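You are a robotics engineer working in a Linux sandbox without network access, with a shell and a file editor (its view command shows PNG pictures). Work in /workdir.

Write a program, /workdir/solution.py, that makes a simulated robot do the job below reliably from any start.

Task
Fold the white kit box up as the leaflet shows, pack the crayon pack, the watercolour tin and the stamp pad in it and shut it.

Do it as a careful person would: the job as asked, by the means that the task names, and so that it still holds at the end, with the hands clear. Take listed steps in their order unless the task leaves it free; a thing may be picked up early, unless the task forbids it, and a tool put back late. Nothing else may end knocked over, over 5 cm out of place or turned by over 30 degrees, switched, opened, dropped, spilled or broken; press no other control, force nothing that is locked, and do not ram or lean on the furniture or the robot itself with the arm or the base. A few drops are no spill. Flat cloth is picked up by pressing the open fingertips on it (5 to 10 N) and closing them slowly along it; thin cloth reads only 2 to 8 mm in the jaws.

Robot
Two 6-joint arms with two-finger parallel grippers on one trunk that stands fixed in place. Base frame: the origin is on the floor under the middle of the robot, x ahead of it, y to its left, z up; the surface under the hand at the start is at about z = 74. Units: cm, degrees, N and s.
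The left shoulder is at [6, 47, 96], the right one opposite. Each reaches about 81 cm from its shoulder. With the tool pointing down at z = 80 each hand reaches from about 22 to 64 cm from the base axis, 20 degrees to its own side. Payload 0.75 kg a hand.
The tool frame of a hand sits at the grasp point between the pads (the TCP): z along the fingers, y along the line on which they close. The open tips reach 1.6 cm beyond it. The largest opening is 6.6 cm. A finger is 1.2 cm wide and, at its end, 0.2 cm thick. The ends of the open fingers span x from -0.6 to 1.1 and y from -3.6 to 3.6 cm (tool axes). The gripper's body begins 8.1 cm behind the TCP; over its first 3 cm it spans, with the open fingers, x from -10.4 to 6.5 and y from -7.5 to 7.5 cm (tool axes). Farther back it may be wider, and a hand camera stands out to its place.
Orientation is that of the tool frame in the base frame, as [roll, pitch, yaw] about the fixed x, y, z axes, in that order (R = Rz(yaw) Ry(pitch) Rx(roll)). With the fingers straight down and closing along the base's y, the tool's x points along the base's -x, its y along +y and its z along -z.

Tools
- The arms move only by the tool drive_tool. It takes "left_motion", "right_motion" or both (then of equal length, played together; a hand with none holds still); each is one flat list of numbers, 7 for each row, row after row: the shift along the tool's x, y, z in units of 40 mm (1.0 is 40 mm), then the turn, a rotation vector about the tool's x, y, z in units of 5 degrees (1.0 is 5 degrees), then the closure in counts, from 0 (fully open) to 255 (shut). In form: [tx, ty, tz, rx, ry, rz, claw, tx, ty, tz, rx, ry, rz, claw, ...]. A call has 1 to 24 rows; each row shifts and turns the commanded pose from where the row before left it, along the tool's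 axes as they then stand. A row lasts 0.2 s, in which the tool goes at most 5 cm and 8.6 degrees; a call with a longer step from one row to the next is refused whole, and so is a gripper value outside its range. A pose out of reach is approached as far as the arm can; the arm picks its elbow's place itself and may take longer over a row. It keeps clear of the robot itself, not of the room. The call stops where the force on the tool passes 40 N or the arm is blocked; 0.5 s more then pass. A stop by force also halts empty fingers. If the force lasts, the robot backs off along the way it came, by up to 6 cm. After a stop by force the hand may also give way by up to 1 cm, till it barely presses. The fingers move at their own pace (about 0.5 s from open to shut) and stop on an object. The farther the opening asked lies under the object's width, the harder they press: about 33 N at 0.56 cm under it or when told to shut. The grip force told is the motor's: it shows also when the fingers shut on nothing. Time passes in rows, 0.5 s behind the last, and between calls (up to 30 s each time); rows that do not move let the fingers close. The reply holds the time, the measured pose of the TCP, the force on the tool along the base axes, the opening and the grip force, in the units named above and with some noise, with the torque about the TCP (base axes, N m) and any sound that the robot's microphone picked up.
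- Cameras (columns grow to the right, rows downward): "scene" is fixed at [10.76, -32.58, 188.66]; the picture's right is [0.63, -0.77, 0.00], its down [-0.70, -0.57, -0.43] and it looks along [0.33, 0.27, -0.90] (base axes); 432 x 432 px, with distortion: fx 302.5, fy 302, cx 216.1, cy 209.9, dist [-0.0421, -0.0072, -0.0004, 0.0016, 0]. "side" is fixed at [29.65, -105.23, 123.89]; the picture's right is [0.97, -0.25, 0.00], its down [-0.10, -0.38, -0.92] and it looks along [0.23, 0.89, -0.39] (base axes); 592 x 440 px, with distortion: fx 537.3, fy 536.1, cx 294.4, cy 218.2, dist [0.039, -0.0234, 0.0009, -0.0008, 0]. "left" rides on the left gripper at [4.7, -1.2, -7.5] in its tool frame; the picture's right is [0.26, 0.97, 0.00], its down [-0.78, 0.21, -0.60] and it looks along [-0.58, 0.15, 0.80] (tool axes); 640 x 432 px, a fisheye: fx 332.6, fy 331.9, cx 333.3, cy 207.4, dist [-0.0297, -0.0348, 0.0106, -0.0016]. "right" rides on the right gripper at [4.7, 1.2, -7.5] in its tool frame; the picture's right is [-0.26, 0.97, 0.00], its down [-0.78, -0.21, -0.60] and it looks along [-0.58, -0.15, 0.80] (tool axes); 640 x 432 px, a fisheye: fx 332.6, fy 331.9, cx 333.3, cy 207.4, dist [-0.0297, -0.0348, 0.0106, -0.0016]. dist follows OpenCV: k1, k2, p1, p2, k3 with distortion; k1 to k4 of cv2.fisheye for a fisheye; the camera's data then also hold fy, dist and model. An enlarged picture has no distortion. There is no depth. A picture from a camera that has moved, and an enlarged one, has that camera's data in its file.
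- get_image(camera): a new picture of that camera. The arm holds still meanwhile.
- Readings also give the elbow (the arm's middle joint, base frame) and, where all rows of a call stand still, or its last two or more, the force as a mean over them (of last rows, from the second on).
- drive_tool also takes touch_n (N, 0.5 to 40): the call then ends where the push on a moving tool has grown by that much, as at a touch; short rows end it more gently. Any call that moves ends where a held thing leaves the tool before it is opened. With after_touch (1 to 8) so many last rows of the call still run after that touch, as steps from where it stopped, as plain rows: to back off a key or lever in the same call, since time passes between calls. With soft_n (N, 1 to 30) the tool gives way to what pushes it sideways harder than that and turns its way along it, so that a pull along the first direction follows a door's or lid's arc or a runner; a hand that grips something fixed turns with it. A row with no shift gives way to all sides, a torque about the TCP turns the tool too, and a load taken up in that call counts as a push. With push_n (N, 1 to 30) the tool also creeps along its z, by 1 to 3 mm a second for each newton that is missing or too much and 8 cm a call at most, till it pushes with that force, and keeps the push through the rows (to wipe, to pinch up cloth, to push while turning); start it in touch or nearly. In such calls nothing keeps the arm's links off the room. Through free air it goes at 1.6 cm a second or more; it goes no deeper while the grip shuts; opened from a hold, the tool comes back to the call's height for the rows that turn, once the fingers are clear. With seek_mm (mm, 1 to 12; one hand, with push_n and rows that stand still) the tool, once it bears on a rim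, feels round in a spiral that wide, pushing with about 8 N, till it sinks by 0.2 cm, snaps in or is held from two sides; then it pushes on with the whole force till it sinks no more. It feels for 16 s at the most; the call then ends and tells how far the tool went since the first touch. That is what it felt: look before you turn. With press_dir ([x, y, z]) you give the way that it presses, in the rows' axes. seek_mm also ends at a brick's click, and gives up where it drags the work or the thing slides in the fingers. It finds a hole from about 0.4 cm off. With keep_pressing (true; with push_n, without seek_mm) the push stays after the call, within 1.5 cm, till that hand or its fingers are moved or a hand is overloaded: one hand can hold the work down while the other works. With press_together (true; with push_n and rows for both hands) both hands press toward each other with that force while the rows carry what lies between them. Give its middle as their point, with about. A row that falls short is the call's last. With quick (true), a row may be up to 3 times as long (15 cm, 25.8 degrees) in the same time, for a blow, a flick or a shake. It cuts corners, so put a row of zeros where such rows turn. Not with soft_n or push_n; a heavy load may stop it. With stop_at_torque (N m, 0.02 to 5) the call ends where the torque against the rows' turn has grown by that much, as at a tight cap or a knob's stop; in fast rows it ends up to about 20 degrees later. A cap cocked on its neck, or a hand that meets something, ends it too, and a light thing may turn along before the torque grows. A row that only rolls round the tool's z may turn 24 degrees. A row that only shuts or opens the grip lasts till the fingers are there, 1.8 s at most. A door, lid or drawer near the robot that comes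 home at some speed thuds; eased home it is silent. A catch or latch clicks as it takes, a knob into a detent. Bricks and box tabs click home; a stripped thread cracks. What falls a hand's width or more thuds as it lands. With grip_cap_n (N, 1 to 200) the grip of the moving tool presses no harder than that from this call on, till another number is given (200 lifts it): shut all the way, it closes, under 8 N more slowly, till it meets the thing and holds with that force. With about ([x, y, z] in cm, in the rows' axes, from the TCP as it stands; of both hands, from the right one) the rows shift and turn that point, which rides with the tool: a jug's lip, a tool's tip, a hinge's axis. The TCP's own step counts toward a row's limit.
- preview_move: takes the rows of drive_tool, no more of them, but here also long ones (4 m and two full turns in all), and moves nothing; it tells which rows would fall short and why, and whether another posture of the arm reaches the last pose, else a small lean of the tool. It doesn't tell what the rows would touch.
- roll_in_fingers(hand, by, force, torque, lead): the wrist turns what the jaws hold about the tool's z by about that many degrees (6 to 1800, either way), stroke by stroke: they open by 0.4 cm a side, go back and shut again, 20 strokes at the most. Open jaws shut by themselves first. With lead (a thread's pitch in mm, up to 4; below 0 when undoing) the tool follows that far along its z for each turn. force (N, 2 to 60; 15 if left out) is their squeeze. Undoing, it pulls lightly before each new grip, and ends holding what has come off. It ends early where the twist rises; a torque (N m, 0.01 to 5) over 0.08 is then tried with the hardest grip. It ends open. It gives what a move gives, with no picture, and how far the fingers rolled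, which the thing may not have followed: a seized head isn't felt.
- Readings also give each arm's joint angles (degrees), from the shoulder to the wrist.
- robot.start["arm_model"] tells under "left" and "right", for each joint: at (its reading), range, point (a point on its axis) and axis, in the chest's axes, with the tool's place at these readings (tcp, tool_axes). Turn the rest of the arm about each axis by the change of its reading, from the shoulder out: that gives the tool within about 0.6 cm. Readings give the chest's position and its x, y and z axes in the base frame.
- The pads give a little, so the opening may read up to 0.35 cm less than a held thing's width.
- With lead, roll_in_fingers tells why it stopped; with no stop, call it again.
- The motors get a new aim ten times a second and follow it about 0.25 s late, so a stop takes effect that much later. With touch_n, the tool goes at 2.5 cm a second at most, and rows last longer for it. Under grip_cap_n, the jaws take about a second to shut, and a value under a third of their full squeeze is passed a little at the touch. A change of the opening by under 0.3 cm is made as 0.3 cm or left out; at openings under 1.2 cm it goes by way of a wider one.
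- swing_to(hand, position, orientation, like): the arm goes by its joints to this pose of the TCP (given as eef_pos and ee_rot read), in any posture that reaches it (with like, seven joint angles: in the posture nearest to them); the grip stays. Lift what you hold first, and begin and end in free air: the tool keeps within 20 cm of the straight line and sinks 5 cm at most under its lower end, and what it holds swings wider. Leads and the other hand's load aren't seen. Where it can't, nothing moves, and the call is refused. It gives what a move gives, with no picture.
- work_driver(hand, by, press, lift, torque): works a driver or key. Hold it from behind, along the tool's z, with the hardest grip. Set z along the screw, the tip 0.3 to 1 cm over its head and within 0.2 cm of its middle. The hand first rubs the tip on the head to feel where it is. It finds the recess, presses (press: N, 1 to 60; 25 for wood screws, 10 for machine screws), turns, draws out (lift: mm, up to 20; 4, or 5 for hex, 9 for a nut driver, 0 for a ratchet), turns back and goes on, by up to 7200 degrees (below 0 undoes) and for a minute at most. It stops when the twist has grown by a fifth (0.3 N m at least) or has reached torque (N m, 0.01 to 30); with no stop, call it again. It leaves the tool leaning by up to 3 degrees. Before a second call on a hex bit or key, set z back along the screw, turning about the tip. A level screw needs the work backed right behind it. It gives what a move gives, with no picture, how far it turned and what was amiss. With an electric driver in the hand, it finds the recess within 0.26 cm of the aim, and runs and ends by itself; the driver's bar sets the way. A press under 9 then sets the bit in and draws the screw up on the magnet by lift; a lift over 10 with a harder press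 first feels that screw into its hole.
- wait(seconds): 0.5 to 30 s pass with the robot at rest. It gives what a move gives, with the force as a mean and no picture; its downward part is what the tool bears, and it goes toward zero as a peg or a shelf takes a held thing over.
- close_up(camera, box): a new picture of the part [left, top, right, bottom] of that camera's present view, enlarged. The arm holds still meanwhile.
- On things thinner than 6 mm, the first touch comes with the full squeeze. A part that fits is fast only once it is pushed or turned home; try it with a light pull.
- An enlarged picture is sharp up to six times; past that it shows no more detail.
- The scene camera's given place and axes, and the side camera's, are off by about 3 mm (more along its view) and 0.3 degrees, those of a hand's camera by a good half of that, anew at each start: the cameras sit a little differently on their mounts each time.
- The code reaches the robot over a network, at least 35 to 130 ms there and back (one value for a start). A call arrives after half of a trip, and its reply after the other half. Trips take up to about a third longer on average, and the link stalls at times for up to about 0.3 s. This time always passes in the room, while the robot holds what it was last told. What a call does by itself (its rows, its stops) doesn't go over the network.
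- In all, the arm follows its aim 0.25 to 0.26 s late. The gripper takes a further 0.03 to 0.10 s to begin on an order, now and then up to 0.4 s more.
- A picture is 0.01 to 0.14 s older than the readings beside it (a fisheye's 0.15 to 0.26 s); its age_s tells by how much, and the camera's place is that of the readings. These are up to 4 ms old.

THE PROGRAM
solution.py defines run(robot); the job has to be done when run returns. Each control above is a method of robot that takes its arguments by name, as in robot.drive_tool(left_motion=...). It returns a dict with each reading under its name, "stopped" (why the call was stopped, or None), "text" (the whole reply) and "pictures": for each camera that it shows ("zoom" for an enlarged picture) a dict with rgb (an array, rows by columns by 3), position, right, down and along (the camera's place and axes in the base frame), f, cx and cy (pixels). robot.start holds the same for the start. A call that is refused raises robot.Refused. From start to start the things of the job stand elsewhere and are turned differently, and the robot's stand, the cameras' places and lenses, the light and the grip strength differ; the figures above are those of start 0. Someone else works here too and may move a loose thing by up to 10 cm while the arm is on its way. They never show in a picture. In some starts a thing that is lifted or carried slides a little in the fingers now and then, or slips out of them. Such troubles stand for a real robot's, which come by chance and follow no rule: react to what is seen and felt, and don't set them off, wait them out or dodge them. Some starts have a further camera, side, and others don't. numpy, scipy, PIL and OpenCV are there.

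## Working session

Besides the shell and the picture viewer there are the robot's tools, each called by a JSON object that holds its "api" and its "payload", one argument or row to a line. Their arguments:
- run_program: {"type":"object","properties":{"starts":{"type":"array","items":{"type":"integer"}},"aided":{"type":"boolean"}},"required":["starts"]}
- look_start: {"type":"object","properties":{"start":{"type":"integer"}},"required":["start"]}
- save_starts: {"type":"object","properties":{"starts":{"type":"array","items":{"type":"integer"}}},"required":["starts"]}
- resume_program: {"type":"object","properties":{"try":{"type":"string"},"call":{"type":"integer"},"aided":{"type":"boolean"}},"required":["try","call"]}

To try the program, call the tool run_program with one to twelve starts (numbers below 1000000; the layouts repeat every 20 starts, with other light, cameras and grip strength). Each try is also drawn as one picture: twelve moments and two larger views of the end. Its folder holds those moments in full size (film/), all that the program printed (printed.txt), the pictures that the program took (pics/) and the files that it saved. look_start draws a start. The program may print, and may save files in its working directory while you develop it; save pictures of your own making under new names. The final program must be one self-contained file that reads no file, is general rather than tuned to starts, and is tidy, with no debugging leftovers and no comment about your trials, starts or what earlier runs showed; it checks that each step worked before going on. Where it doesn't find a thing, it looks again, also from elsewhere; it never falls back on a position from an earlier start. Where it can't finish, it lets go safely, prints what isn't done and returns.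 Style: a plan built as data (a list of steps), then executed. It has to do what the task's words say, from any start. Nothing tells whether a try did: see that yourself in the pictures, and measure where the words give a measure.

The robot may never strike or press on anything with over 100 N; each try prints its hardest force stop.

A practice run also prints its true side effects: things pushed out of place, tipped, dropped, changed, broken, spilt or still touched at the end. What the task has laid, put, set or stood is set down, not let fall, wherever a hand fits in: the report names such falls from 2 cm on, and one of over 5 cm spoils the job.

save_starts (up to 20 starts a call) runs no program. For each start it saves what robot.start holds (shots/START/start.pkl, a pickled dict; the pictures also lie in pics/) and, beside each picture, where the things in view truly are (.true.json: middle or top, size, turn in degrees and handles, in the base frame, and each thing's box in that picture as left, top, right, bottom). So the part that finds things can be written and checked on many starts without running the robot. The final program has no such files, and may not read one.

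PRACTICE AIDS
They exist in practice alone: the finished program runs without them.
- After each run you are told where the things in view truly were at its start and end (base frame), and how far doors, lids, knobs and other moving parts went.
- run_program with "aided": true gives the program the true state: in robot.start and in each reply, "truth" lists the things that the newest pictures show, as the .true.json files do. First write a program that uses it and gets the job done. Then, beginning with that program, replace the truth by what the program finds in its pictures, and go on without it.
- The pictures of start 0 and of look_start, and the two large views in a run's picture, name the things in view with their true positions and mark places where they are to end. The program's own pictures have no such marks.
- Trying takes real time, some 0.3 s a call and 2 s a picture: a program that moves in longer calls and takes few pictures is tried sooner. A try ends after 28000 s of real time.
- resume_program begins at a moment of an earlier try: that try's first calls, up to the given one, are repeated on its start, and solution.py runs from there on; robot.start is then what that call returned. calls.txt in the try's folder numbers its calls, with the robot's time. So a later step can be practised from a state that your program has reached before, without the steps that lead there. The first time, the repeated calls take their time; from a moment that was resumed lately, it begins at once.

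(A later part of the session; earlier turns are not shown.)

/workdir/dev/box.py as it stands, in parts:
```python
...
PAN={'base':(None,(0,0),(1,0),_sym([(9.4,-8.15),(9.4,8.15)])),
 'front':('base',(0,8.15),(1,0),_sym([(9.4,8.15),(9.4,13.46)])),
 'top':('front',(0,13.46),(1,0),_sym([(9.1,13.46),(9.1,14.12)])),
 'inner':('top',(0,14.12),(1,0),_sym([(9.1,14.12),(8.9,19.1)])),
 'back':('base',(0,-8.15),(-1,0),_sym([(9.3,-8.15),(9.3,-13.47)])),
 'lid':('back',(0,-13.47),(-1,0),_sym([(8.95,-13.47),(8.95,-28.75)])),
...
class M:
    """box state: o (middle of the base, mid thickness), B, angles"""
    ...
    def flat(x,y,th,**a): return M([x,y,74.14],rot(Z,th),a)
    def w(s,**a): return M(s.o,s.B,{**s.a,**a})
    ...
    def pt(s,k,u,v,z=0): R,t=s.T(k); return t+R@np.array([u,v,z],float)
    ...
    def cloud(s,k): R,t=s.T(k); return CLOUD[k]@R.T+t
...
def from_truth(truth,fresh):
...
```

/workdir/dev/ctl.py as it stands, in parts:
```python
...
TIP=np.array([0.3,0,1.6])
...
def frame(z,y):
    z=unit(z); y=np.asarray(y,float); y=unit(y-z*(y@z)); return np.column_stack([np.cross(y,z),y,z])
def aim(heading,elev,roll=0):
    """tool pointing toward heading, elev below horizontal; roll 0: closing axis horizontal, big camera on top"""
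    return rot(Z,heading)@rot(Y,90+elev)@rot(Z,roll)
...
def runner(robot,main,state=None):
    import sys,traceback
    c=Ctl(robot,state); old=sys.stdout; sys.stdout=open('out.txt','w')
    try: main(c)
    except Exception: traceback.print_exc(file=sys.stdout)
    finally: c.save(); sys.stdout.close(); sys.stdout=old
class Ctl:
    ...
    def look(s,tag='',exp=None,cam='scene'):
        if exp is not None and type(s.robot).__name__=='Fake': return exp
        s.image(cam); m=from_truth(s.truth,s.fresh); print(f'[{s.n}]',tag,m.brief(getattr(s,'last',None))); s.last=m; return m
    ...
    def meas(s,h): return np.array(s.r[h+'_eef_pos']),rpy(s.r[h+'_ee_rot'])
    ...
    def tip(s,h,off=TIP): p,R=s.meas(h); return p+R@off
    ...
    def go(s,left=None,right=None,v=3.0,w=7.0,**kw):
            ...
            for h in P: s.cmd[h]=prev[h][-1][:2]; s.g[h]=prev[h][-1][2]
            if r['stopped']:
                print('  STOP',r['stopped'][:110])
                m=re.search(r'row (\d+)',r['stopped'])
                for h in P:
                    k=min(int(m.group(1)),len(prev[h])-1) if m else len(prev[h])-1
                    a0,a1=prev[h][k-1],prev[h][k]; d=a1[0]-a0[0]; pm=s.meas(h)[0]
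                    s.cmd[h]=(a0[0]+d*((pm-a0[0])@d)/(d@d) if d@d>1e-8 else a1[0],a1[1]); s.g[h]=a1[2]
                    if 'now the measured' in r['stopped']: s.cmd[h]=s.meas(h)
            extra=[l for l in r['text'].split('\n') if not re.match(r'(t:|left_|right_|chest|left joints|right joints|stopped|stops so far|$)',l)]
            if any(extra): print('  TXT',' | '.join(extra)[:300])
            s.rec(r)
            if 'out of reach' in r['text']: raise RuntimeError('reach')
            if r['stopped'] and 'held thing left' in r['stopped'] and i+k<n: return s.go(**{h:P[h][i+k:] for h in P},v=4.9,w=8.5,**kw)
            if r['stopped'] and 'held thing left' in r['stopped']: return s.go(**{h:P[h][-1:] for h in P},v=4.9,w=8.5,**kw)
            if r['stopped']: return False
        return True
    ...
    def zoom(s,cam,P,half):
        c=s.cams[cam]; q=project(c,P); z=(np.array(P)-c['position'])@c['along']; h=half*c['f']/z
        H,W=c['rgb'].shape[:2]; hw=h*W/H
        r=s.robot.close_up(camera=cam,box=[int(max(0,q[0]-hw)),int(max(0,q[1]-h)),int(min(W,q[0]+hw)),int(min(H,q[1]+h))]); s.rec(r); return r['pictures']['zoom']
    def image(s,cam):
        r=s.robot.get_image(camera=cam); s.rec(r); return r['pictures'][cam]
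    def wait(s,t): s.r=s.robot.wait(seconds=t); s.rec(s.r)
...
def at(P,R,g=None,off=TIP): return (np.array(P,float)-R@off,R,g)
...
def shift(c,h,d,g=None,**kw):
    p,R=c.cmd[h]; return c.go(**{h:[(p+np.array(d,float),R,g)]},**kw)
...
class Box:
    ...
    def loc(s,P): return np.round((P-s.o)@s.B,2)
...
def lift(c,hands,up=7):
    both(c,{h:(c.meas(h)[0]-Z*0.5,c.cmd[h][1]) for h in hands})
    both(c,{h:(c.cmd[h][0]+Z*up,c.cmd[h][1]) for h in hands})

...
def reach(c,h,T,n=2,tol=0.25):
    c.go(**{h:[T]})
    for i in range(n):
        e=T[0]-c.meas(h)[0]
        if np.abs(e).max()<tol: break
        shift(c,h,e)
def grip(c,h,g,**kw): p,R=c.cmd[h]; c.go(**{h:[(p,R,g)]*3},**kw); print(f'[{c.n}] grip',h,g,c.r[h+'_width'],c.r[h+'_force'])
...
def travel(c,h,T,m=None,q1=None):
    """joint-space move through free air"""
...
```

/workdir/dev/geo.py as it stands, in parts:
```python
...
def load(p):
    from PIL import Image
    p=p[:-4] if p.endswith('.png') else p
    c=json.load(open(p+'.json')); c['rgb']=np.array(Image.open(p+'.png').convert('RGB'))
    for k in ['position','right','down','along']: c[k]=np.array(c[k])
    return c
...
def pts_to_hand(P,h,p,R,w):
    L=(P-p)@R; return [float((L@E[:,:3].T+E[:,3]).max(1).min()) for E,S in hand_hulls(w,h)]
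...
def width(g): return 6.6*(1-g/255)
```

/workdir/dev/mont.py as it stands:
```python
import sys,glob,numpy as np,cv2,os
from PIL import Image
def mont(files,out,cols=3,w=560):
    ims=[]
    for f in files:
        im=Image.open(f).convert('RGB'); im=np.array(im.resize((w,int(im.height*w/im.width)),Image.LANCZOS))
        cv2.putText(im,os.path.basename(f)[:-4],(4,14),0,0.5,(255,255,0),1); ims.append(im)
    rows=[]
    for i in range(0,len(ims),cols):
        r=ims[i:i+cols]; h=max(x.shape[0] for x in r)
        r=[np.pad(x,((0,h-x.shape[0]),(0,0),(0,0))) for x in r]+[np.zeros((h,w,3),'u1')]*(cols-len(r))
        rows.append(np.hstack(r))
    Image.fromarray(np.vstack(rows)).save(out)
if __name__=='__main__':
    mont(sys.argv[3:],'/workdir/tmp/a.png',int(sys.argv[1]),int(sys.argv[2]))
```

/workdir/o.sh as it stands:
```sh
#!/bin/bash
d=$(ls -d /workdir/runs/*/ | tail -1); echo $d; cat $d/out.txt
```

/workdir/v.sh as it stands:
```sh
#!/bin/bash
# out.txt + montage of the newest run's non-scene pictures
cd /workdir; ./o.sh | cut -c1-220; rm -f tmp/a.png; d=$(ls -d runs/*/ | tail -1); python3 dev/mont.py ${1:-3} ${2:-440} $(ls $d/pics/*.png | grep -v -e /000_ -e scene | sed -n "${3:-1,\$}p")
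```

View /workdir/runs/056_start4/film.png

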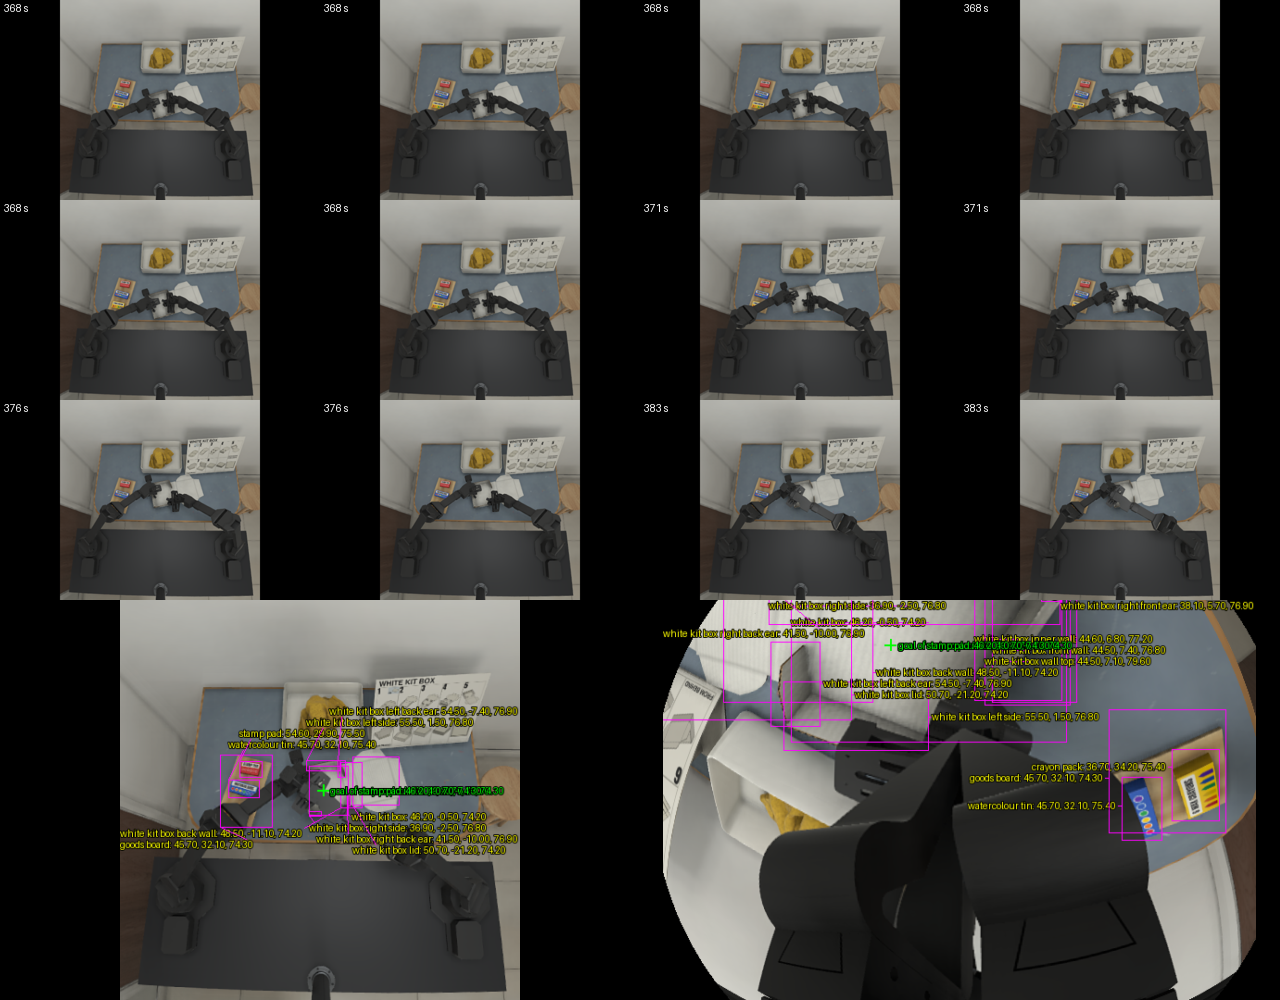

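```bash
cd /workdir && cat > tmp/t4.py <<'E'
import sys; sys.path.insert(0,'/workdir/dev')
from ctl import *
d=pickle.load(open(f'runs/051_start4/log.pkl','rb'))
for e in d['log']:
    r=e['r']
    if e['n']>160 and 'right_force' in r and (e['n']%3==0 or r.get('stopped')): print(e['n'],r['t'],r['right_eef_pos'],np.round(e['cmd']['right'][0],2),r['right_force'],r.get('stopped'))
E
python3 tmp/t4.py | cut -c1-250
```

```text
165 258.1 [37.98, -2.68, 76.36] [37.84 -3.1  75.03] [-1.2, -2.2, 7.4] None
168 262.0 [38.0, -2.65, 76.34] [37.84 -3.1  75.03] [-3.5, -4.0, 9.7] None
171 264.3 [38.02, -2.64, 76.34] [37.84 -3.1  75.03] [-2.8, -3.2, 9.1] None
174 268.7 [38.24, -2.74, 76.33] [37.84 -3.1  75.03] [-2.1, -5.0, 7.7] None
177 273.0 [38.35, -2.79, 76.31] [37.84 -3.1  75.03] [0.0, -4.5, 8.8] None
180 274.8 [38.35, -2.78, 76.31] [37.84 -3.1  75.03] [-1.7, -4.0, 9.2] None
186 284.0 [38.33, -2.7, 76.32] [37.84 -3.1  75.03] [-0.4, -3.1, 8.6] None
192 287.5 [38.34, -2.7, 76.32] [37.84 -3.1  75.03] [-1.5, -2.3, 8.4] None
201 299.7 [38.34, -2.67, 76.32] [37.84 -3.1  75.03] [-0.6, -3.0, 7.6] None
204 301.0 [38.34, -2.67, 76.32] [37.84 -3.1  75.03] [-0.6, -1.3, 7.8] None
213 317.1 [38.34, -2.65, 76.33] [37.84 -3.1  75.03] [0.0, -1.4, 7.6] None
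222 332.9 [38.34, -2.63, 76.33] [37.84 -3.1  75.03] [0.2, -2.4, 8.5] None
225 334.3 [38.29, -2.6, 76.33] [37.84 -3.1  75.03] [0.1, 0.3, 6.7] None
232 346.2 [38.26, -2.53, 76.35] [37.84 -3.1  75.03] [0.8, -0.6, 0.6] stopped in row 2 (left hand): the held thing left the tool; the commanded pose is now the measured one
237 356.7 [38.24, -2.53, 76.36] [37.84 -3.1  75.03] [0.5, -0.2, -0.2] None
240 358.2 [38.22, -2.51, 76.38] [37.84 -3.1  75.03] [1.3, 0.7, 1.2] None
252 373.8 [37.95, -5.68, 80.1] [37.84 -6.1  80.03] [4.0, 4.2, -4.6] None
```

```bash
cd /workdir
python3 - <<'E'
s=open('/workdir/dev/ctl.py').read()
s=s.replace("""                    if 'now the measured' in r['stopped']: s.cmd[h]=s.meas(h)
""","""                    if 'now the measured' in r['stopped']: s.cmd[h]=s.meas(h)
                for h in('left','right'):
                    if h not in P and 'now the measured' in r['stopped']:
                        if 'held thing left' in r['stopped']: P[h]=[(*s.cmd[h],s.g[h])]*n
                        s.cmd[h]=s.meas(h)
""")
open('/workdir/dev/ctl.py','w').write(s)
E
cat >> dev/steps.py <<'E'
def fake(c): return type(c.robot).__name__=='Fake'
def ang(c,tag,exp=None,keys=('front','top','inner','N','F','Nf','Ff')):
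    if fake(c): return exp or c.look()
    c.image('scene'); m=from_truth(c.truth,c.fresh); print(f'[{c.n}] {tag}',np.round(m.o,1),round(m.th,1),' '.join(f'{k}={m.a[k]}' for k in keys)); return m
def gaps(c,m,h,parts=(2,3,4,5)):
    p,R=c.cmd[h]; out=min((min(np.array(pts_to_hand(m.cloud(k),h,p,R,width(c.g[h])))[list(parts)]),k) for k in PAN)
    if out[0]<1: print('  CLOSE box',h,out)
E
cat > solution.py <<'E'
import sys; sys.path.insert(0,'/workdir/dev')
from steps import *
def run(robot): runner(robot,main,('/workdir/runs/043_start4',182))
LOW=np.array([0.85,0,1.6])
def rep(c,h,m,off): print('     ',h,np.round(m.loc(c.tip(h,off)),1),'F',np.round(m.B.T@c.r[h+'_force']),'err',np.round(m.B.T@(c.meas(h)[0]-c.cmd[h][0]),1)); gaps(c,m,h)
def main(c):
    m=c.look('',M.flat(37.7,-0.1,15.8,N=78,F=78,top=5,inner=50,Nf=80,Nb=80,Ff=80,Fb=80,front=39))
    R=aim(m.th-90,42,0); d=3.0
    P=lambda f,t,i:m.w(front=f,top=t,inner=i).pt('inner',0,14.12+d,-0.135)
    T=at(P(39,5,50)+m.d(0,1.5,0),R,255,LOW); travel(c,'left',T,m); reach(c,'left',T); e=c.cmd['left'][0]-T[0]; rep(c,'left',m,LOW)
    for a in[(50,6,58),(65,7,70),(78,8,84),(82,8,100),(84,8,118)]:
        c.go(left=[at(P(*a)+e,R,255,LOW)],v=1); m1=ang(c,str(a),m); rep(c,'left',m1,LOW)
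    for i in range(3):
        shift(c,'left',[0,0,-0.8],v=0.5); c.wait(6); m1=ang(c,'down',m); rep(c,'left',m1,LOW)
    c.image('left')
    RR=aim(m.th+90,46,180)
    shift(c,'right',[0,0,4]); c.go(right=[at(m(0,0,7.5),RR,0,LOW)]); reach(c,'right',at(m(0,4.2,5.8),RR,0,LOW)); rep(c,'right',m,LOW); c.image('right')
    for v,z in[(4.5,3.4),(5.4,2.0),(6.6,1.2),(7.7,0.9),(8.3,0.9)]:
        c.go(right=[at(m(0,v,z),RR,0,LOW)],v=1); c.wait(2); m1=ang(c,f'R {v} {z}',m); rep(c,'right',m1,LOW)
    c.image('right')
    for i in range(3):
        c.wait(10); m1=ang(c,'wait',m); rep(c,'left',m1,LOW); shift(c,'left',[0,0,-0.4],v=0.5)
    shift(c,'right',m.d(0,-4,5)); shift(c,'left',m.d(0,3,8)); m=c.look('rest',m);  c.zoom('side',m(0,8,4),10)
E
python3 dev/dry.py runs/043_start4 182
```

```text
  CLOSE box left (np.float64(0.7003444792925899), 'inner')
  CLOSE box left (np.float64(0.16503999420550475), 'inner')
  CLOSE box left (np.float64(-0.37026449088157953), 'inner')
  CLOSE box right (np.float64(0.7527177139291563), 'back')
  CLOSE box right (np.float64(0.7453130199741214), 'back')
  CLOSE box right (np.float64(0.6202758912454218), 'base')
  CLOSE box left (np.float64(-0.37026449088157953), 'inner')
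  CLOSE box left (np.float64(-0.6379167334251266), 'inner')
  CLOSE box left (np.float64(-0.9055689759686745), 'inner')
```

```bash
cd /workdir && sed -i 's/RR=aim(m.th+90,46,180)/RR=aim(m.th+90,48,180)/' solution.py; python3 dev/dry.py runs/043_start4 182 | grep -v 'box left'
```

```text
  CLOSE 210 (1.8, 'f+', 'cam')
```

{"api": "resume_program", "payload": {
  "try": "runs/043_start4",
  "call": 182,
  "aided": true
}}

```text
start 4: the program ran to its end; ended at 380 s after 60 calls; force stops 0; side effects: none; picture: runs/057_start4/film.png
truly, at the start (base frame, cm): white kit box middle [39.1, -1.5, 74.1], turned -159.0 degrees; crayon pack middle [36.7, 34.2, 75.4], turned -100.0 degrees; white kit box inside top [39.1, -1.6, 74.3], turned -159.0 degrees; watercolour tin middle [45.7, 32.1, 75.4], turned -105.0 degrees; stamp pad middle [54.6, 29.9, 75.5], turned -99.0 degrees; white kit box right front ear middle [24.0, 4.3, 74.1], turned to -0.0 degrees (shut 90.0, open 0.0); white kit box right side middle [27.8, -5.8, 74.1], turned to 0.0 degrees (shut 90.0, open 0.0); white kit box front wall middle [35.2, 8.6, 74.1], turned to -0.0 degrees (shut 90.0, open 0.0); white kit box wall top middle [34.2, 11.4, 74.1], turned to -0.0 degrees (shut 90.0, open 0.0); white kit box inner wall middle [33.1, 14.2, 74.1], turned to -0.0 degrees (shut 90.0, open 0.0); white kit box right back ear middle [31.6, -15.8, 74.1], turned to 0.0 degrees (shut 90.0, open 0.0); white kit box back wall middle [42.9, -11.6, 74.1], turned to -0.0 degrees (shut 90.0, open 0.0); white kit box left front ear middle [46.5, 12.9, 74.1], turned to -0.0 degrees (shut 90.0, open 0.0); white kit box left side middle [50.3, 2.8, 74.1], turned to 0.0 degrees (shut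 90.0, open 0.0); goods board middle [45.7, 32.1, 74.3], turned -103.0 degrees; white kit box left back ear middle [54.2, -7.2, 74.1], turned to 0.0 degrees (shut 90.0, open 0.0)
truly, at the end (base frame, cm): white kit box middle [36.2, 5.3, 74.1], turned -162.0 degrees; crayon pack middle [36.7, 34.2, 75.4], turned -100.0 degrees; white kit box inside top [36.2, 5.1, 74.3], turned -162.0 degrees; watercolour tin middle [45.7, 32.1, 75.4], turned -105.0 degrees; stamp pad middle [54.6, 29.9, 75.5], turned -99.0 degrees; white kit box inner wall middle [33.2, 14.4, 80.7], turned to 73.1 degrees (shut 90.0, open 0.0); white kit box wall top middle [32.6, 16.2, 78.7], turned to 15.1 degrees (shut 90.0, open 0.0); white kit box right back ear middle [32.2, -4.7, 77.3], turned to 82.1 degrees (shut 90.0, open 0.0); white kit box front wall middle [33.1, 14.6, 76.3], turned to 53.0 degrees (shut 90.0, open 0.0); white kit box right side middle [26.8, 2.2, 76.8], turned to 80.3 degrees (shut 90.0, open 0.0); white kit box back wall middle [39.6, -5.0, 74.1], turned to 0.0 degrees (shut 90.0, open 0.0); white kit box right front ear middle [26.9, 11.0, 77.2], turned to 80.3 degrees (shut 90.0, open 0.0); white kit box left front ear middle [40.3, 15.3, 77.3], turned to 82.4 degrees (shut 90.0, open 0.0); white kit box left back ear middle [45.6, -0.5, 77.3], turned to 77.4 degrees (shut 90.0, open 0.0); white kit box left side middle [45.6, 8.4, 76.8], turned to 78.9 degrees (shut 90.0, open 0.0); white kit box lid middle [42.8, -14.8, 74.1], turned to -0.0 degrees (shut 90.0, open 0.0)
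truly, parts that move: white kit box right front ear turns from 90 (shut) to 0 (open) degrees: -0 at the start, -0 to 111 on the way, 80.3 at the end; white kit box right side turns from 90 (shut) to 0 (open) degrees: 0 at the start, 0 to 86.8 on the way, 80.3 at the end; white kit box front wall turns from 90 (shut) to 0 (open) degrees: -0 at the start, -0 to 92.9 on the way, 53 at the end; white kit box wall top turns from 90 (shut) to 0 (open) degrees: -0 at the start, -0 to 33.2 on the way, 15.1 at the end; white kit box inner wall turns from 90 (shut) to 0 (open) degrees: -0 at the start, -0 to 124.7 on the way, 73.1 at the end; white kit box right back ear turns from 90 (shut) to 0 (open) degrees: 0 at the start, 0 to 82.3 on the way, 82.1 at the end; white kit box back wall turns from 90 (shut) to 0 (open) degrees: -0 at the start, -1.4 to -0 on the way, 0 at the end; white kit box left front ear turns from 90 (shut) to 0 (open) degrees: -0 at the start, -0 to 103.9 on the way, 82.4 at the end
```

```bash
cd /workdir && ./v.sh 2 560
```

```text
/workdir/runs/057_start4/
[183]  o [37.7 -0.1 74.1] th 15.8 up [0. 0.] Nf=79 N=76 front=39 top=5 inner=51 Nb=82 Ff=82 F=78 Fb=78 Nw=1
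      left [-0.1 14.2  6.6] F [ 2. -1.  1.] err [ 0.5 -0.   0. ]
[190] (50, 6, 58) [37.7 -0.  74.1] 15.8 front=50.7 top=5.1 inner=55.2 N=75.8 F=77.5 Nf=79.0 Ff=82.3
      left [-0.4 11.3  7.2] F [-2.  7.  3.] err [0.3 0.4 0. ]
[192] (65, 7, 70) [37.7 -0.  74.1] 15.8 front=65.3 top=7.4 inner=66.1 N=75.1 F=77.5 Nf=81.5 Ff=82.6
      left [-0.4  8.7  7.3] F [-2.  8.  4.] err [0.3 0.4 0.1]
[194] (78, 8, 84) [37.7 -0.  74.1] 15.8 front=81.0 top=10.4 inner=79.4 N=75.1 F=76.6 Nf=92.4 Ff=87.0
      left [-0.4  6.6  6.7] F [-3.  7.  7.] err [0.3 0.2 0.4]
[196] (82, 8, 100) [37.7 -0.  74.1] 15.8 front=89.2 top=9.9 inner=79.0 N=76.6 F=77.2 Nf=104.9 Ff=98.3
      left [-0.3  5.7  6.5] F [-3.  5. 13.] err [ 0.4 -0.3  1.2]
[198] (84, 8, 118) [37.7 -0.  74.1] 15.8 front=92.9 top=9.9 inner=79.1 N=78.0 F=78.3 Nf=110.6 Ff=103.8
      left [-0.1  5.3  6.3] F [-3.  4. 16.] err [ 0.5 -0.7  2. ]
[201] down [37.7 -0.  74.1] 15.8 front=92.6 top=10.6 inner=83.2 N=80.3 F=79.9 Nf=111.0 Ff=103.9
      left [0.1 4.9 6.2] F [-3.  1. 19.] err [ 0.7 -1.1  2.6]
[204] down [37.7 -0.  74.1] 15.8 front=91.8 top=10.9 inner=90.3 N=83.9 F=82.1 Nf=109.9 Ff=102.2
      left [0.1 4.6 5.8] F [-3. -1. 20.] err [ 0.8 -1.3  3. ]
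[207] down [37.7  0.  74.1] 15.8 front=87.4 top=15.7 inner=105.5 N=83.7 F=83.7 Nf=89.2 Ff=89.2
      left [0.1 4.6 4.7] F [-2. -1. 21.] err [ 0.7 -1.4  2.7]
      right [-0.   4.3  5.8] F [-5. -4.  2.] err [-0.1  0.2  0.8]
[216] R 4.5 3.4 [37.7  0.1 74.3] 15.8 front=89.0 top=14.3 inner=116.2 N=84.6 F=84.6 Nf=89.4 Ff=89.4
      right [0.  4.6 4.4] F [-5. -4.  6.] err [0.1 0.2 1.1]
[219] R 5.4 2.0 [37.9  0.8 74.2] 17.7 front=89.8 top=20.4 inner=122.2 N=85.7 F=85.7 Nf=89.6 Ff=89.6
      right [0.2 4.8 3.3] F [-6. -6.  6.] err [0.5 0.1 1.3]
[222] R 6.6 1.2 [37.9  1.1 74.3] 18.3 front=90.2 top=33.2 inner=123.4 N=86.8 F=86.8 Nf=89.7 Ff=89.7
      right [0.3 5.4 2.4] F [-6. -6.  5.] err [ 0.5 -0.2  1.3]
  CLOSE box right (np.float64(0.635336959917085), 'Nb')
  CLOSE 223 (1.8, 'f-', 'f-')
[225] R 7.7 0.9 [37.6  2.4 74.2] 18.3 front=87.9 top=24.9 inner=112.6 N=86.5 F=86.5 Nf=89.3 Ff=89.3
      right [0.3 4.6 1.8] F [-13. -14.   8.] err [ 0.6 -0.6  0.9]
  CLOSE box right (np.float64(0.6035103814790692), 'Nb')
  CLOSE 226 (1.6, 'f-', 'f-')
[228] R 8.3 0.9 [37.7  2.8 74.1] 18.6 front=87.9 top=25.5 inner=112.7 N=86.6 F=86.6 Nf=89.3 Ff=89.3
      right [0.3 4.7 1.8] F [-14. -17.  10.] err [ 0.8 -0.9  0.9]
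  CLOSE box right (np.float64(0.3191442050966269), 'Nb')
[231] wait [37.8  2.8 74.1] 18.7 front=87.9 top=25.6 inner=112.7 N=86.7 F=86.7 Nf=89.3 Ff=89.3
      left [-0.4  2.6  3.7] F [-1.  4. 18.] err [ 0.9 -0.8  1.7]
  CLOSE 232 (1.6, 'f-', 'f-')
[234] wait [37.8  2.8 74.1] 18.6 front=87.9 top=25.7 inner=112.7 N=86.7 F=86.7 Nf=89.4 Ff=89.4
      left [-0.4  2.5  3.7] F [-3.  9. 26.] err [ 0.9 -0.8  2.1]
  CLOSE 235 (1.5, 'f-', 'f-')
[237] wait [37.8  2.8 74.1] 18.6 front=88.1 top=25.8 inner=112.7 N=86.5 F=86.5 Nf=89.4 Ff=89.4
      left [-0.3  2.5  3.7] F [-5. 17. 31.] err [ 1.  -0.8  2.5]
  CLOSE 238 (1.4, 'f-', 'f-')
  CLOSE 239 (1.5, 'f-', 'f-')
[241] rest o [36.2  5.3 74.1] th 18 up [0. 0.] Nf=80 N=80 front=53 top=15 inner=73 F=79
```

```bash
cd /workdir
cat > solution.py <<'E'
import sys; sys.path.insert(0,'/workdir/dev')
from steps import *
def run(robot): runner(robot,main,('/workdir/runs/043_start4',182))
LOW=np.array([0.85,0,1.6])
def rep(c,h,m,off): print('     ',h,np.round(m.loc(c.tip(h,off)),1),'F',np.round(m.B.T@c.r[h+'_force']),'err',np.round(m.B.T@(c.meas(h)[0]-c.cmd[h][0]),1),c.r[h+'_width'])
def main(c):
    m=c.look('',M.flat(37.7,-0.1,15.8,N=78,F=78,top=5,inner=50,Nf=80,Nb=80,Ff=80,Fb=80,front=39))
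    R=aim(m.th-100,40,0); d=3.0; u=6
    P=lambda f,t,i:m.w(front=f,top=t,inner=i).pt('inner',u,14.12+d,-0.135)
    T=at(P(39,5,50)+m.d(0,1.5,0),R,255,LOW); travel(c,'left',T,m); reach(c,'left',T); e=c.cmd['left'][0]-T[0]; rep(c,'left',m,LOW)
    c.go(left=[at(P(*a)+e,R,255,LOW) for a in[(50,6,58),(65,7,70),(75,8,87)]],v=1); m1=ang(c,'landed',m); rep(c,'left',m1,LOW)
    for i in range(6):
        shift(c,'left',m.d(0,0.3,-1.0 if i<3 else -0.5),v=0.5); c.wait(5); m1=ang(c,'down',m); rep(c,'left',m1,LOW)
        if m1.a['front']+m1.a['top']+m1.a['inner']>203: break
    m=m.w(front=87,top=12,inner=105,N=84,F=84,Nf=90,Ff=90)
    def S(w,v,z):
        Rr=rot(m.d(0,1,0),-7)@frame(-Z,m.d(0,-1,0)); return at(m(-5.2,v+w/2,z),Rr,255*(1-w/6.6))
    lift(c,['right'],6); travel(c,'right',S(6,4.6,8),m); reach(c,'right',S(6,4.6,5.6)); rep(c,'right',m,TIP); c.image('right'); e=c.cmd['right'][0]-S(6,4.6,5.6)[0]
    for a in[(5.5,4.9,3.7),(4.2,5.7,2.7),(2.6,6.7,2.1)]:
        p,R_,g=S(*a); c.go(right=[(p+e,R_,g)],v=1); m1=ang(c,f'R {a}',m); rep(c,'right',m1,TIP); rep(c,'left',m1,LOW)
    grip(c,'right',255,grip_cap_n=12); c.wait(2); m1=ang(c,'sq',m); rep(c,'right',m1,TIP); rep(c,'left',m1,LOW)
E
python3 dev/dry.py runs/043_start4 182
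```

```text
dry ok
```

{"api": "resume_program", "payload": {
  "try": "runs/043_start4",
  "call": 182,
  "aided": true
}}

```text
start 4: the program ran to its end; ended at 356 s after 42 calls; force stops 0; side effects: kit box front is still touched; kit box inner is still touched; kit box roll is still touched; kit box does not stay where it was left; picture: runs/058_start4/film.png
truly, at the start (base frame, cm): white kit box middle [39.1, -1.5, 74.1], turned -159.0 degrees; crayon pack middle [36.7, 34.2, 75.4], turned -100.0 degrees; white kit box inside top [39.1, -1.6, 74.3], turned -159.0 degrees; watercolour tin middle [45.7, 32.1, 75.4], turned -105.0 degrees; stamp pad middle [54.6, 29.9, 75.5], turned -99.0 degrees; white kit box right front ear middle [24.0, 4.3, 74.1], turned to -0.0 degrees (shut 90.0, open 0.0); white kit box right side middle [27.8, -5.8, 74.1], turned to 0.0 degrees (shut 90.0, open 0.0); white kit box front wall middle [35.2, 8.6, 74.1], turned to -0.0 degrees (shut 90.0, open 0.0); white kit box wall top middle [34.2, 11.4, 74.1], turned to -0.0 degrees (shut 90.0, open 0.0); white kit box inner wall middle [33.1, 14.2, 74.1], turned to -0.0 degrees (shut 90.0, open 0.0); white kit box right back ear middle [31.6, -15.8, 74.1], turned to 0.0 degrees (shut 90.0, open 0.0); white kit box back wall middle [42.9, -11.6, 74.1], turned to -0.0 degrees (shut 90.0, open 0.0); white kit box left front ear middle [46.5, 12.9, 74.1], turned to -0.0 degrees (shut 90.0, open 0.0); white kit box left side middle [50.3, 2.8, 74.1], turned to 0.0 degrees (shut 90.0, open 0.0); goods board middle [45.7, 32.1, 74.3], turned -103.0 degrees; white kit box left back ear middle [54.2, -7.2, 74.1], turned to 0.0 degrees (shut 90.0, open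 0.0)
truly, at the end (base frame, cm): white kit box middle [37.6, 0.9, 74.5], turned -164.0 degrees; crayon pack middle [36.7, 34.2, 75.4], turned -100.0 degrees; white kit box inside top [37.6, 0.7, 74.6], turned -164.0 degrees; watercolour tin middle [45.7, 32.1, 75.4], turned -105.0 degrees; stamp pad middle [54.6, 29.9, 75.5], turned -99.0 degrees; white kit box right front ear middle [29.1, 6.7, 76.8], turned to 89.9 degrees (shut 90.0, open 0.0); white kit box left front ear middle [41.6, 10.3, 76.8], turned to 89.9 degrees (shut 90.0, open 0.0); white kit box inner wall middle [35.6, 7.8, 77.5], turned to 128.9 degrees (shut 90.0, open 0.0); white kit box front wall middle [35.3, 8.8, 76.8], turned to 90.5 degrees (shut 90.0, open 0.0); white kit box wall top middle [35.3, 8.7, 79.7], turned to 35.9 degrees (shut 90.0, open 0.0); white kit box left side middle [46.6, 3.7, 77.1], turned to 89.3 degrees (shut 90.0, open 0.0); white kit box right side middle [28.5, -1.7, 77.1], turned to 89.3 degrees (shut 90.0, open 0.0); white kit box left back ear middle [46.2, -5.3, 77.5], turned to 77.5 degrees (shut 90.0, open 0.0); white kit box right back ear middle [33.6, -8.7, 77.5], turned to 82.3 degrees (shut 90.0, open 0.0); white kit box back wall middle [40.6, -9.5, 74.9], turned to -1.4 degrees (shut 90.0, open 0.0); goods board middle [45.7, 32.1, 74.3], turned -103.0 degrees
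truly, parts that move: white kit box right front ear turns from 90 (shut) to 0 (open) degrees: -0 at the start, -0 to 110.7 on the way, 89.9 at the end; white kit box right side turns from 90 (shut) to 0 (open) degrees: 0 at the start, 0 to 89.3 on the way, 89.3 at the end; white kit box front wall turns from 90 (shut) to 0 (open) degrees: -0 at the start, -0 to 92.2 on the way, 90.5 at the end; white kit box wall top turns from 90 (shut) to 0 (open) degrees: -0 at the start, -0 to 35.9 on the way, 35.9 at the end; white kit box inner wall turns from 90 (shut) to 0 (open) degrees: -0 at the start, -0 to 134.1 on the way, 128.9 at the end; white kit box right back ear turns from 90 (shut) to 0 (open) degrees: 0 at the start, 0 to 82.3 on the way, 82.3 at the end; white kit box back wall turns from 90 (shut) to 0 (open) degrees: -0 at the start, -1.8 to -0 on the way, -1.4 at the end; white kit box left front ear turns from 90 (shut) to 0 (open) degrees: -0 at the start, -0 to 103.1 on the way, 89.9 at the end
```

```bash
cd /workdir && ./v.sh 2 560
```

```text
/workdir/runs/058_start4/
[183]  o [37.7 -0.1 74.1] th 15.8 up [0. 0.] Nf=79 N=76 front=39 top=5 inner=51 Nb=82 Ff=82 F=78 Fb=78 Nw=1
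      left [ 6.2 14.2  6.8] F [0. 0. 2.] err [0.4 0.  0.4] 0.0
[189] landed [37.7 -0.  74.1] 15.8 front=81.9 top=10.6 inner=79.5 N=75.2 F=76.6 Nf=94.6 Ff=88.0
      left [5.9 6.8 6.6] F [-4.  7.  8.] err [0.2 0.1 0.5] 0.0
[192] down [37.7 -0.  74.1] 15.8 front=85.9 top=10.4 inner=80.8 N=76.5 F=77.3 Nf=100.8 Ff=93.9
      left [6.2 6.5 6.4] F [-1.  2. 10.] err [ 0.4 -0.4  1.4] 0.0
[195] down [37.7 -0.  74.1] 15.8 front=90.2 top=10.4 inner=82.2 N=78.6 F=78.6 Nf=107.4 Ff=100.2
      left [6.5 6.4 6.3] F [-1. -1. 16.] err [ 0.7 -0.8  2.3] 0.0
[198] down [37.7 -0.  74.1] 15.8 front=92.2 top=10.7 inner=83.8 N=80.6 F=80.0 Nf=110.7 Ff=103.1
      left [6.7 6.2 6.2] F [ 0. -2. 22.] err [ 0.9 -1.2  3.1] 0.0
[201] down [37.7  0.  74.1] 15.8 front=90.7 top=11.0 inner=86.9 N=81.7 F=80.7 Nf=108.5 Ff=100.7
      left [6.8 6.2 6.2] F [-1. -3. 24.] err [ 1.  -1.5  3.6] 0.0
[204] down [37.7  0.  74.1] 15.9 front=83.3 top=11.0 inner=94.2 N=82.5 F=81.3 Nf=97.3 Ff=89.3
      left [6.9 6.3 6. ] F [-0. -4. 25.] err [ 1.  -1.6  4. ] 0.0
[207] down [37.7  0.  74.2] 15.9 front=84.4 top=11.1 inner=108.1 N=87.7 F=84.9 Nf=94.1 Ff=88.7
      left [6.9 6.5 5.6] F [ 1. -9. 23.] err [ 1.1 -1.8  4. ] 0.0
      right [-5.2  7.6  5.5] F [0. 2. 2.] err [0.3 0.2 1. ] 5.99
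[216] R (5.5, 4.9, 3.7) [37.8  0.1 74.3] 16.1 front=84.8 top=13.4 inner=110.9 N=86.3 F=86.3 Nf=88.9 Ff=88.9
      right [-5.2  7.6  4.2] F [-1. -1.  9.] err [0.3 0.3 1.7] 5.54
      left [6.9 6.4 5.4] F [ 0. -2. 27.] err [ 1.1 -1.7  3.9] 0.0
[218] R (4.2, 5.7, 2.7) [37.4  0.4 74.8] 14.5 front=88.7 top=14.5 inner=128.0 N=88.5 F=88.5 Nf=89.5 Ff=89.5
      right [-5.2  7.   2.5] F [-7. -9.  4.] err [0.2 0.1 1.1] 4.24
      left [7.  6.1 5.3] F [-0. -4. 26.] err [ 1.2 -1.8  3.7] 0.0
  STOP stopped in row 1 (right hand): the held thing left the tool; the commanded pose is now the measured one
[221] R (2.6, 6.7, 2.1) [37.5  0.9 74.2] 15.6 front=90.3 top=18.7 inner=134.1 N=88.9 F=88.9 Nf=89.8 Ff=89.8
      right [-5.3  7.   2.2] F [-6. -8.  5.] err [0.3 0.2 1.3] 2.54
      left [6.9 5.8 5.4] F [ 2. -4. 23.] err [ 1.2 -1.5  3.8] 0.0
[222] grip right 255 2.19 [-3.1, -7.0, 3.2]
[224] sq [37.6  0.9 74.5] 16.4 front=90.5 top=35.7 inner=129.0 N=89.3 F=89.3 Nf=89.9 Ff=89.9
      right [-5.3  7.4  2.1] F [-1.  1.  5.] err [0.3 0.5 1.2] 1.78
      left [6.9 5.6 5.2] F [ 3. -4. 21.] err [ 1.1 -1.7  3.7] 0.0
```

```bash
cd /workdir && cat > solution.py <<'E'
import sys; sys.path.insert(0,'/workdir/dev')
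from steps import *
def run(robot): runner(robot,main,('/workdir/runs/058_start4',224))
LOW=np.array([0.85,0,1.6])
def rep(c,h,m,off): print('     ',h,np.round(m.loc(c.tip(h,off)),1),'F',np.round(m.B.T@c.r[h+'_force']),'err',np.round(m.B.T@(c.meas(h)[0]-c.cmd[h][0]),1),c.r[h+'_width'])
def main(c):
    m=c.look('')
    grip(c,'right',255,grip_cap_n=200); c.wait(2); m1=ang(c,'sq',m); rep(c,'right',m1,TIP); rep(c,'left',m1,LOW)
    for i in range(4):
        grip(c,'right',200); c.wait(4); m1=ang(c,'eased',m); rep(c,'left',m1,LOW)
        grip(c,'right',255); c.wait(1); m1=ang(c,'sq',m); rep(c,'right',m1,TIP)
    c.image('left'); c.image('right')
    grip(c,'right',120); shift(c,'left',m.d(0,2,8)); shift(c,'right',m.d(0,0,8)); m=c.look('rest',m);  c.zoom('side',m(0,8,4),10)
E
```

```text
(no output)
```

{"api": "resume_program", "payload": {
  "try": "runs/058_start4",
  "call": 224,
  "aided": true
}}

```text
start 4: the program ran to its end; ended at 403 s after 35 calls; force stops 0; side effects: none; picture: runs/059_start4/film.png
truly, at the start (base frame, cm): white kit box middle [39.1, -1.5, 74.1], turned -159.0 degrees; crayon pack middle [36.7, 34.2, 75.4], turned -100.0 degrees; white kit box inside top [39.1, -1.6, 74.3], turned -159.0 degrees; watercolour tin middle [45.7, 32.1, 75.4], turned -105.0 degrees; stamp pad middle [54.6, 29.9, 75.5], turned -99.0 degrees; white kit box right front ear middle [24.0, 4.3, 74.1], turned to -0.0 degrees (shut 90.0, open 0.0); white kit box right side middle [27.8, -5.8, 74.1], turned to 0.0 degrees (shut 90.0, open 0.0); white kit box front wall middle [35.2, 8.6, 74.1], turned to -0.0 degrees (shut 90.0, open 0.0); white kit box wall top middle [34.2, 11.4, 74.1], turned to -0.0 degrees (shut 90.0, open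 0.0); white kit box inner wall middle [33.1, 14.2, 74.1], turned to -0.0 degrees (shut 90.0, open 0.0); white kit box right back ear middle [31.6, -15.8, 74.1], turned to 0.0 degrees (shut 90.0, open 0.0); white kit box back wall middle [42.9, -11.6, 74.1], turned to -0.0 degrees (shut 90.0, open 0.0); white kit box left front ear middle [46.5, 12.9, 74.1], turned to -0.0 degrees (shut 90.0, open 0.0); white kit box left side middle [50.3, 2.8, 74.1], turned to 0.0 degrees (shut 90.0, open 0.0); goods board middle [45.7, 32.1, 74.3], turned -103.0 degrees; white kit box left back ear middle [54.2, -7.2, 74.1], turned to 0.0 degrees (shut 90.0, open 0.0)
truly, at the end (base frame, cm): white kit box middle [38.6, 2.4, 74.2], turned -149.0 degrees; crayon pack middle [36.7, 34.2, 75.4], turned -100.0 degrees; white kit box inside top [38.7, 2.3, 74.3], turned -149.0 degrees; watercolour tin middle [45.7, 32.1, 75.4], turned -105.0 degrees; stamp pad middle [54.6, 29.9, 75.5], turned -99.0 degrees; white kit box right front ear middle [29.0, 5.8, 76.9], turned to 89.6 degrees (shut 90.0, open 0.0); white kit box wall top middle [34.6, 9.2, 79.5], turned to 80.8 degrees (shut 90.0, open 0.0); white kit box left front ear middle [40.2, 12.5, 76.9], turned to 89.6 degrees (shut 90.0, open 0.0); white kit box inner wall middle [34.8, 8.8, 76.9], turned to 98.3 degrees (shut 90.0, open 0.0); white kit box front wall middle [34.4, 9.4, 76.8], turned to 89.5 degrees (shut 90.0, open 0.0); white kit box right side middle [30.4, -2.4, 76.8], turned to 88.8 degrees (shut 90.0, open 0.0); white kit box left side middle [46.7, 7.2, 76.8], turned to 88.8 degrees (shut 90.0, open 0.0); white kit box right back ear middle [37.1, -8.0, 76.9], turned to 82.1 degrees (shut 90.0, open 0.0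); white kit box left back ear middle [48.6, -1.5, 76.9], turned to 77.5 degrees (shut 90.0, open 0.0); white kit box back wall middle [44.1, -6.9, 74.2], turned to -0.1 degrees (shut 90.0, open 0.0); goods board middle [45.7, 32.1, 74.3], turned -103.0 degrees
truly, parts that move: white kit box right front ear turns from 90 (shut) to 0 (open) degrees: -0 at the start, -0 to 110.7 on the way, 89.6 at the end; white kit box right side turns from 90 (shut) to 0 (open) degrees: 0 at the start, 0 to 89.7 on the way, 88.8 at the end; white kit box front wall turns from 90 (shut) to 0 (open) degrees: -0 at the start, -0 to 92.2 on the way, 89.5 at the end; white kit box wall top turns from 90 (shut) to 0 (open) degrees: -0 at the start, -0 to 80.8 on the way, 80.8 at the end; white kit box inner wall turns from 90 (shut) to 0 (open) degrees: -0 at the start, -0 to 134.1 on the way, 98.3 at the end; white kit box right back ear turns from 90 (shut) to 0 (open) degrees: 0 at the start, 0 to 82.3 on the way, 82.1 at the end; white kit box back wall turns from 90 (shut) to 0 (open) degrees: -0 at the start, -3.1 to -0 on the way, -0.1 at the end; white kit box left front ear turns from 90 (shut) to 0 (open) degrees: -0 at the start, -0 to 103.1 on the way, 89.6 at the end
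```

```bash
cd /workdir && ./v.sh 3 430
```

```text
/workdir/runs/059_start4/
[225]  o [37.6  0.9 74.5] th 16.4 up [-0. -2.] Nf=90 N=89 front=90 top=36 inner=129 Nb=82 back=-1 Ff=90 F=89 Fb=78 Nw=1
[226] grip right 255 0.86 [0.9, 6.9, 11.7]
[228] sq [37.9  0.8 74.9] 18.7 front=90.5 top=59.3 inner=120.1 N=89.7 F=89.6 Nf=90.0 Ff=90.0
      right [-5.3  7.8  2. ] F [5. 8. 7.] err [0.2 0.5 1.1] 0.84
      left [6.8 5.4 4.9] F [ 0. -5. 21.] err [ 1.  -1.8  3.4] 0.0
[229] grip right 200 1.32 [1.9, 4.0, 3.2]
[231] eased [38.   0.8 74.8] 19.4 front=89.7 top=65.1 inner=109.4 N=89.6 F=89.5 Nf=89.6 Ff=89.6
      left [6.8 5.4 4.9] F [ 1. -4. 21.] err [ 1.  -1.8  3.4] 0.0
[232] grip right 255 0.84 [-4.2, -8.6, 1.4]
[234] sq [38.1  0.7 74.8] 20.4 front=90.2 top=66.3 inner=113.6 N=89.5 F=89.4 Nf=89.7 Ff=89.7
      right [-5.3  7.8  1.8] F [-6. -6.  2.] err [0.2 0.2 0.9] 0.81
[235] grip right 200 1.43 [-0.5, 0.8, 2.0]
[237] eased [38.1  0.8 74.7] 20.7 front=89.4 top=71.0 inner=102.9 N=89.4 F=89.2 Nf=89.6 Ff=89.6
      left [6.7 5.4 4.8] F [ 1. -4. 21.] err [ 0.9 -1.7  3.3] 0.0
[238] grip right 255 0.84 [-1.6, -4.7, 1.3]
[240] sq [38.2  0.8 74.7] 21.5 front=90.0 top=69.8 inner=110.3 N=89.3 F=89.1 Nf=89.6 Ff=89.6
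      right [-5.3  7.8  1.5] F [-3. -3.  0.] err [0.1 0.1 0.5] 0.84
[241] grip right 200 1.43 [-1.7, -1.4, 0.8]
[243] eased [38.2  0.8 74.5] 21.6 front=89.8 top=69.8 inner=108.4 N=89.1 F=88.8 Nf=89.6 Ff=89.6
      left [6.7 5.3 4.9] F [ 0. -3. 22.] err [ 0.8 -1.7  3.3] 0.0
[244] grip right 255 0.84 [-3.3, -5.8, 1.2]
[246] sq [38.2  0.8 74.6] 21.9 front=89.9 top=72.5 inner=107.7 N=88.5 F=88.5 Nf=89.6 Ff=89.6
      right [-5.3  7.8  1.4] F [-6. -4.  1.] err [0.1 0.1 0.5] 0.84
[247] grip right 200 1.43 [-3.3, -8.4, 1.3]
[249] eased [38.2  0.9 74.6] 22.0 front=89.5 top=80.4 inner=98.7 N=88.7 F=88.7 Nf=89.6 Ff=89.6
      left [6.6 5.3 4.7] F [ 0. -2. 21.] err [ 0.7 -1.6  3.3] 0.0
[250] grip right 255 0.84 [-4.2, -8.8, 0.2]
[252] sq [38.3  0.9 74.5] 22.2 front=89.6 top=80.8 inner=99.7 N=88.8 F=88.8 Nf=89.6 Ff=89.6
      right [-5.3  7.8  1.4] F [-6. -6. -0.] err [0.1 0.2 0.5] 0.84
[255] grip right 120 3.43 [1.6, 1.2, 0.7]
[258] rest o [38.6  2.4 74.2] th 31 up [-0. -0.] front=90 top=81 inner=98 back=-0
```

```bash
cd /workdir && cat > tmp/t4.py <<'E'
import sys; sys.path.insert(0,'/workdir/dev')
from ctl import *
d=pickle.load(open(f'runs/059_start4/log.pkl','rb'))
for e in d['log']:
    r=e['r']
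    if e['n']>224:
        ex=[l for l in r['text'].split('\n') if not re.match(r'(t:|left_|right_|chest|left joints|right joints|stopped|stops so far|$)',l)]
        if ex: print(e['n'],ex,[k for k in r if not re.match('left|right|chest|t$|text|stopped',k)])
E
python3 tmp/t4.py | cut -c1-250
```

```text
225 ['taken'] ['taken']
228 ['taken'] ['taken']
231 ['taken'] ['taken']
234 ['taken'] ['taken']
237 ['taken'] ['taken']
240 ['taken'] ['taken']
243 ['taken'] ['taken']
246 ['taken'] ['taken']
248 ['heard: click, click'] ['heard']
249 ['taken'] ['taken']
252 ['taken'] ['taken']
253 ['taken'] ['taken']
254 ['taken'] ['taken']
258 ['taken'] ['taken']
259 ['5.22 times; it has an f, cx and cy of its own'] ['5.22 times; it has an f, cx and cy of its own']
```

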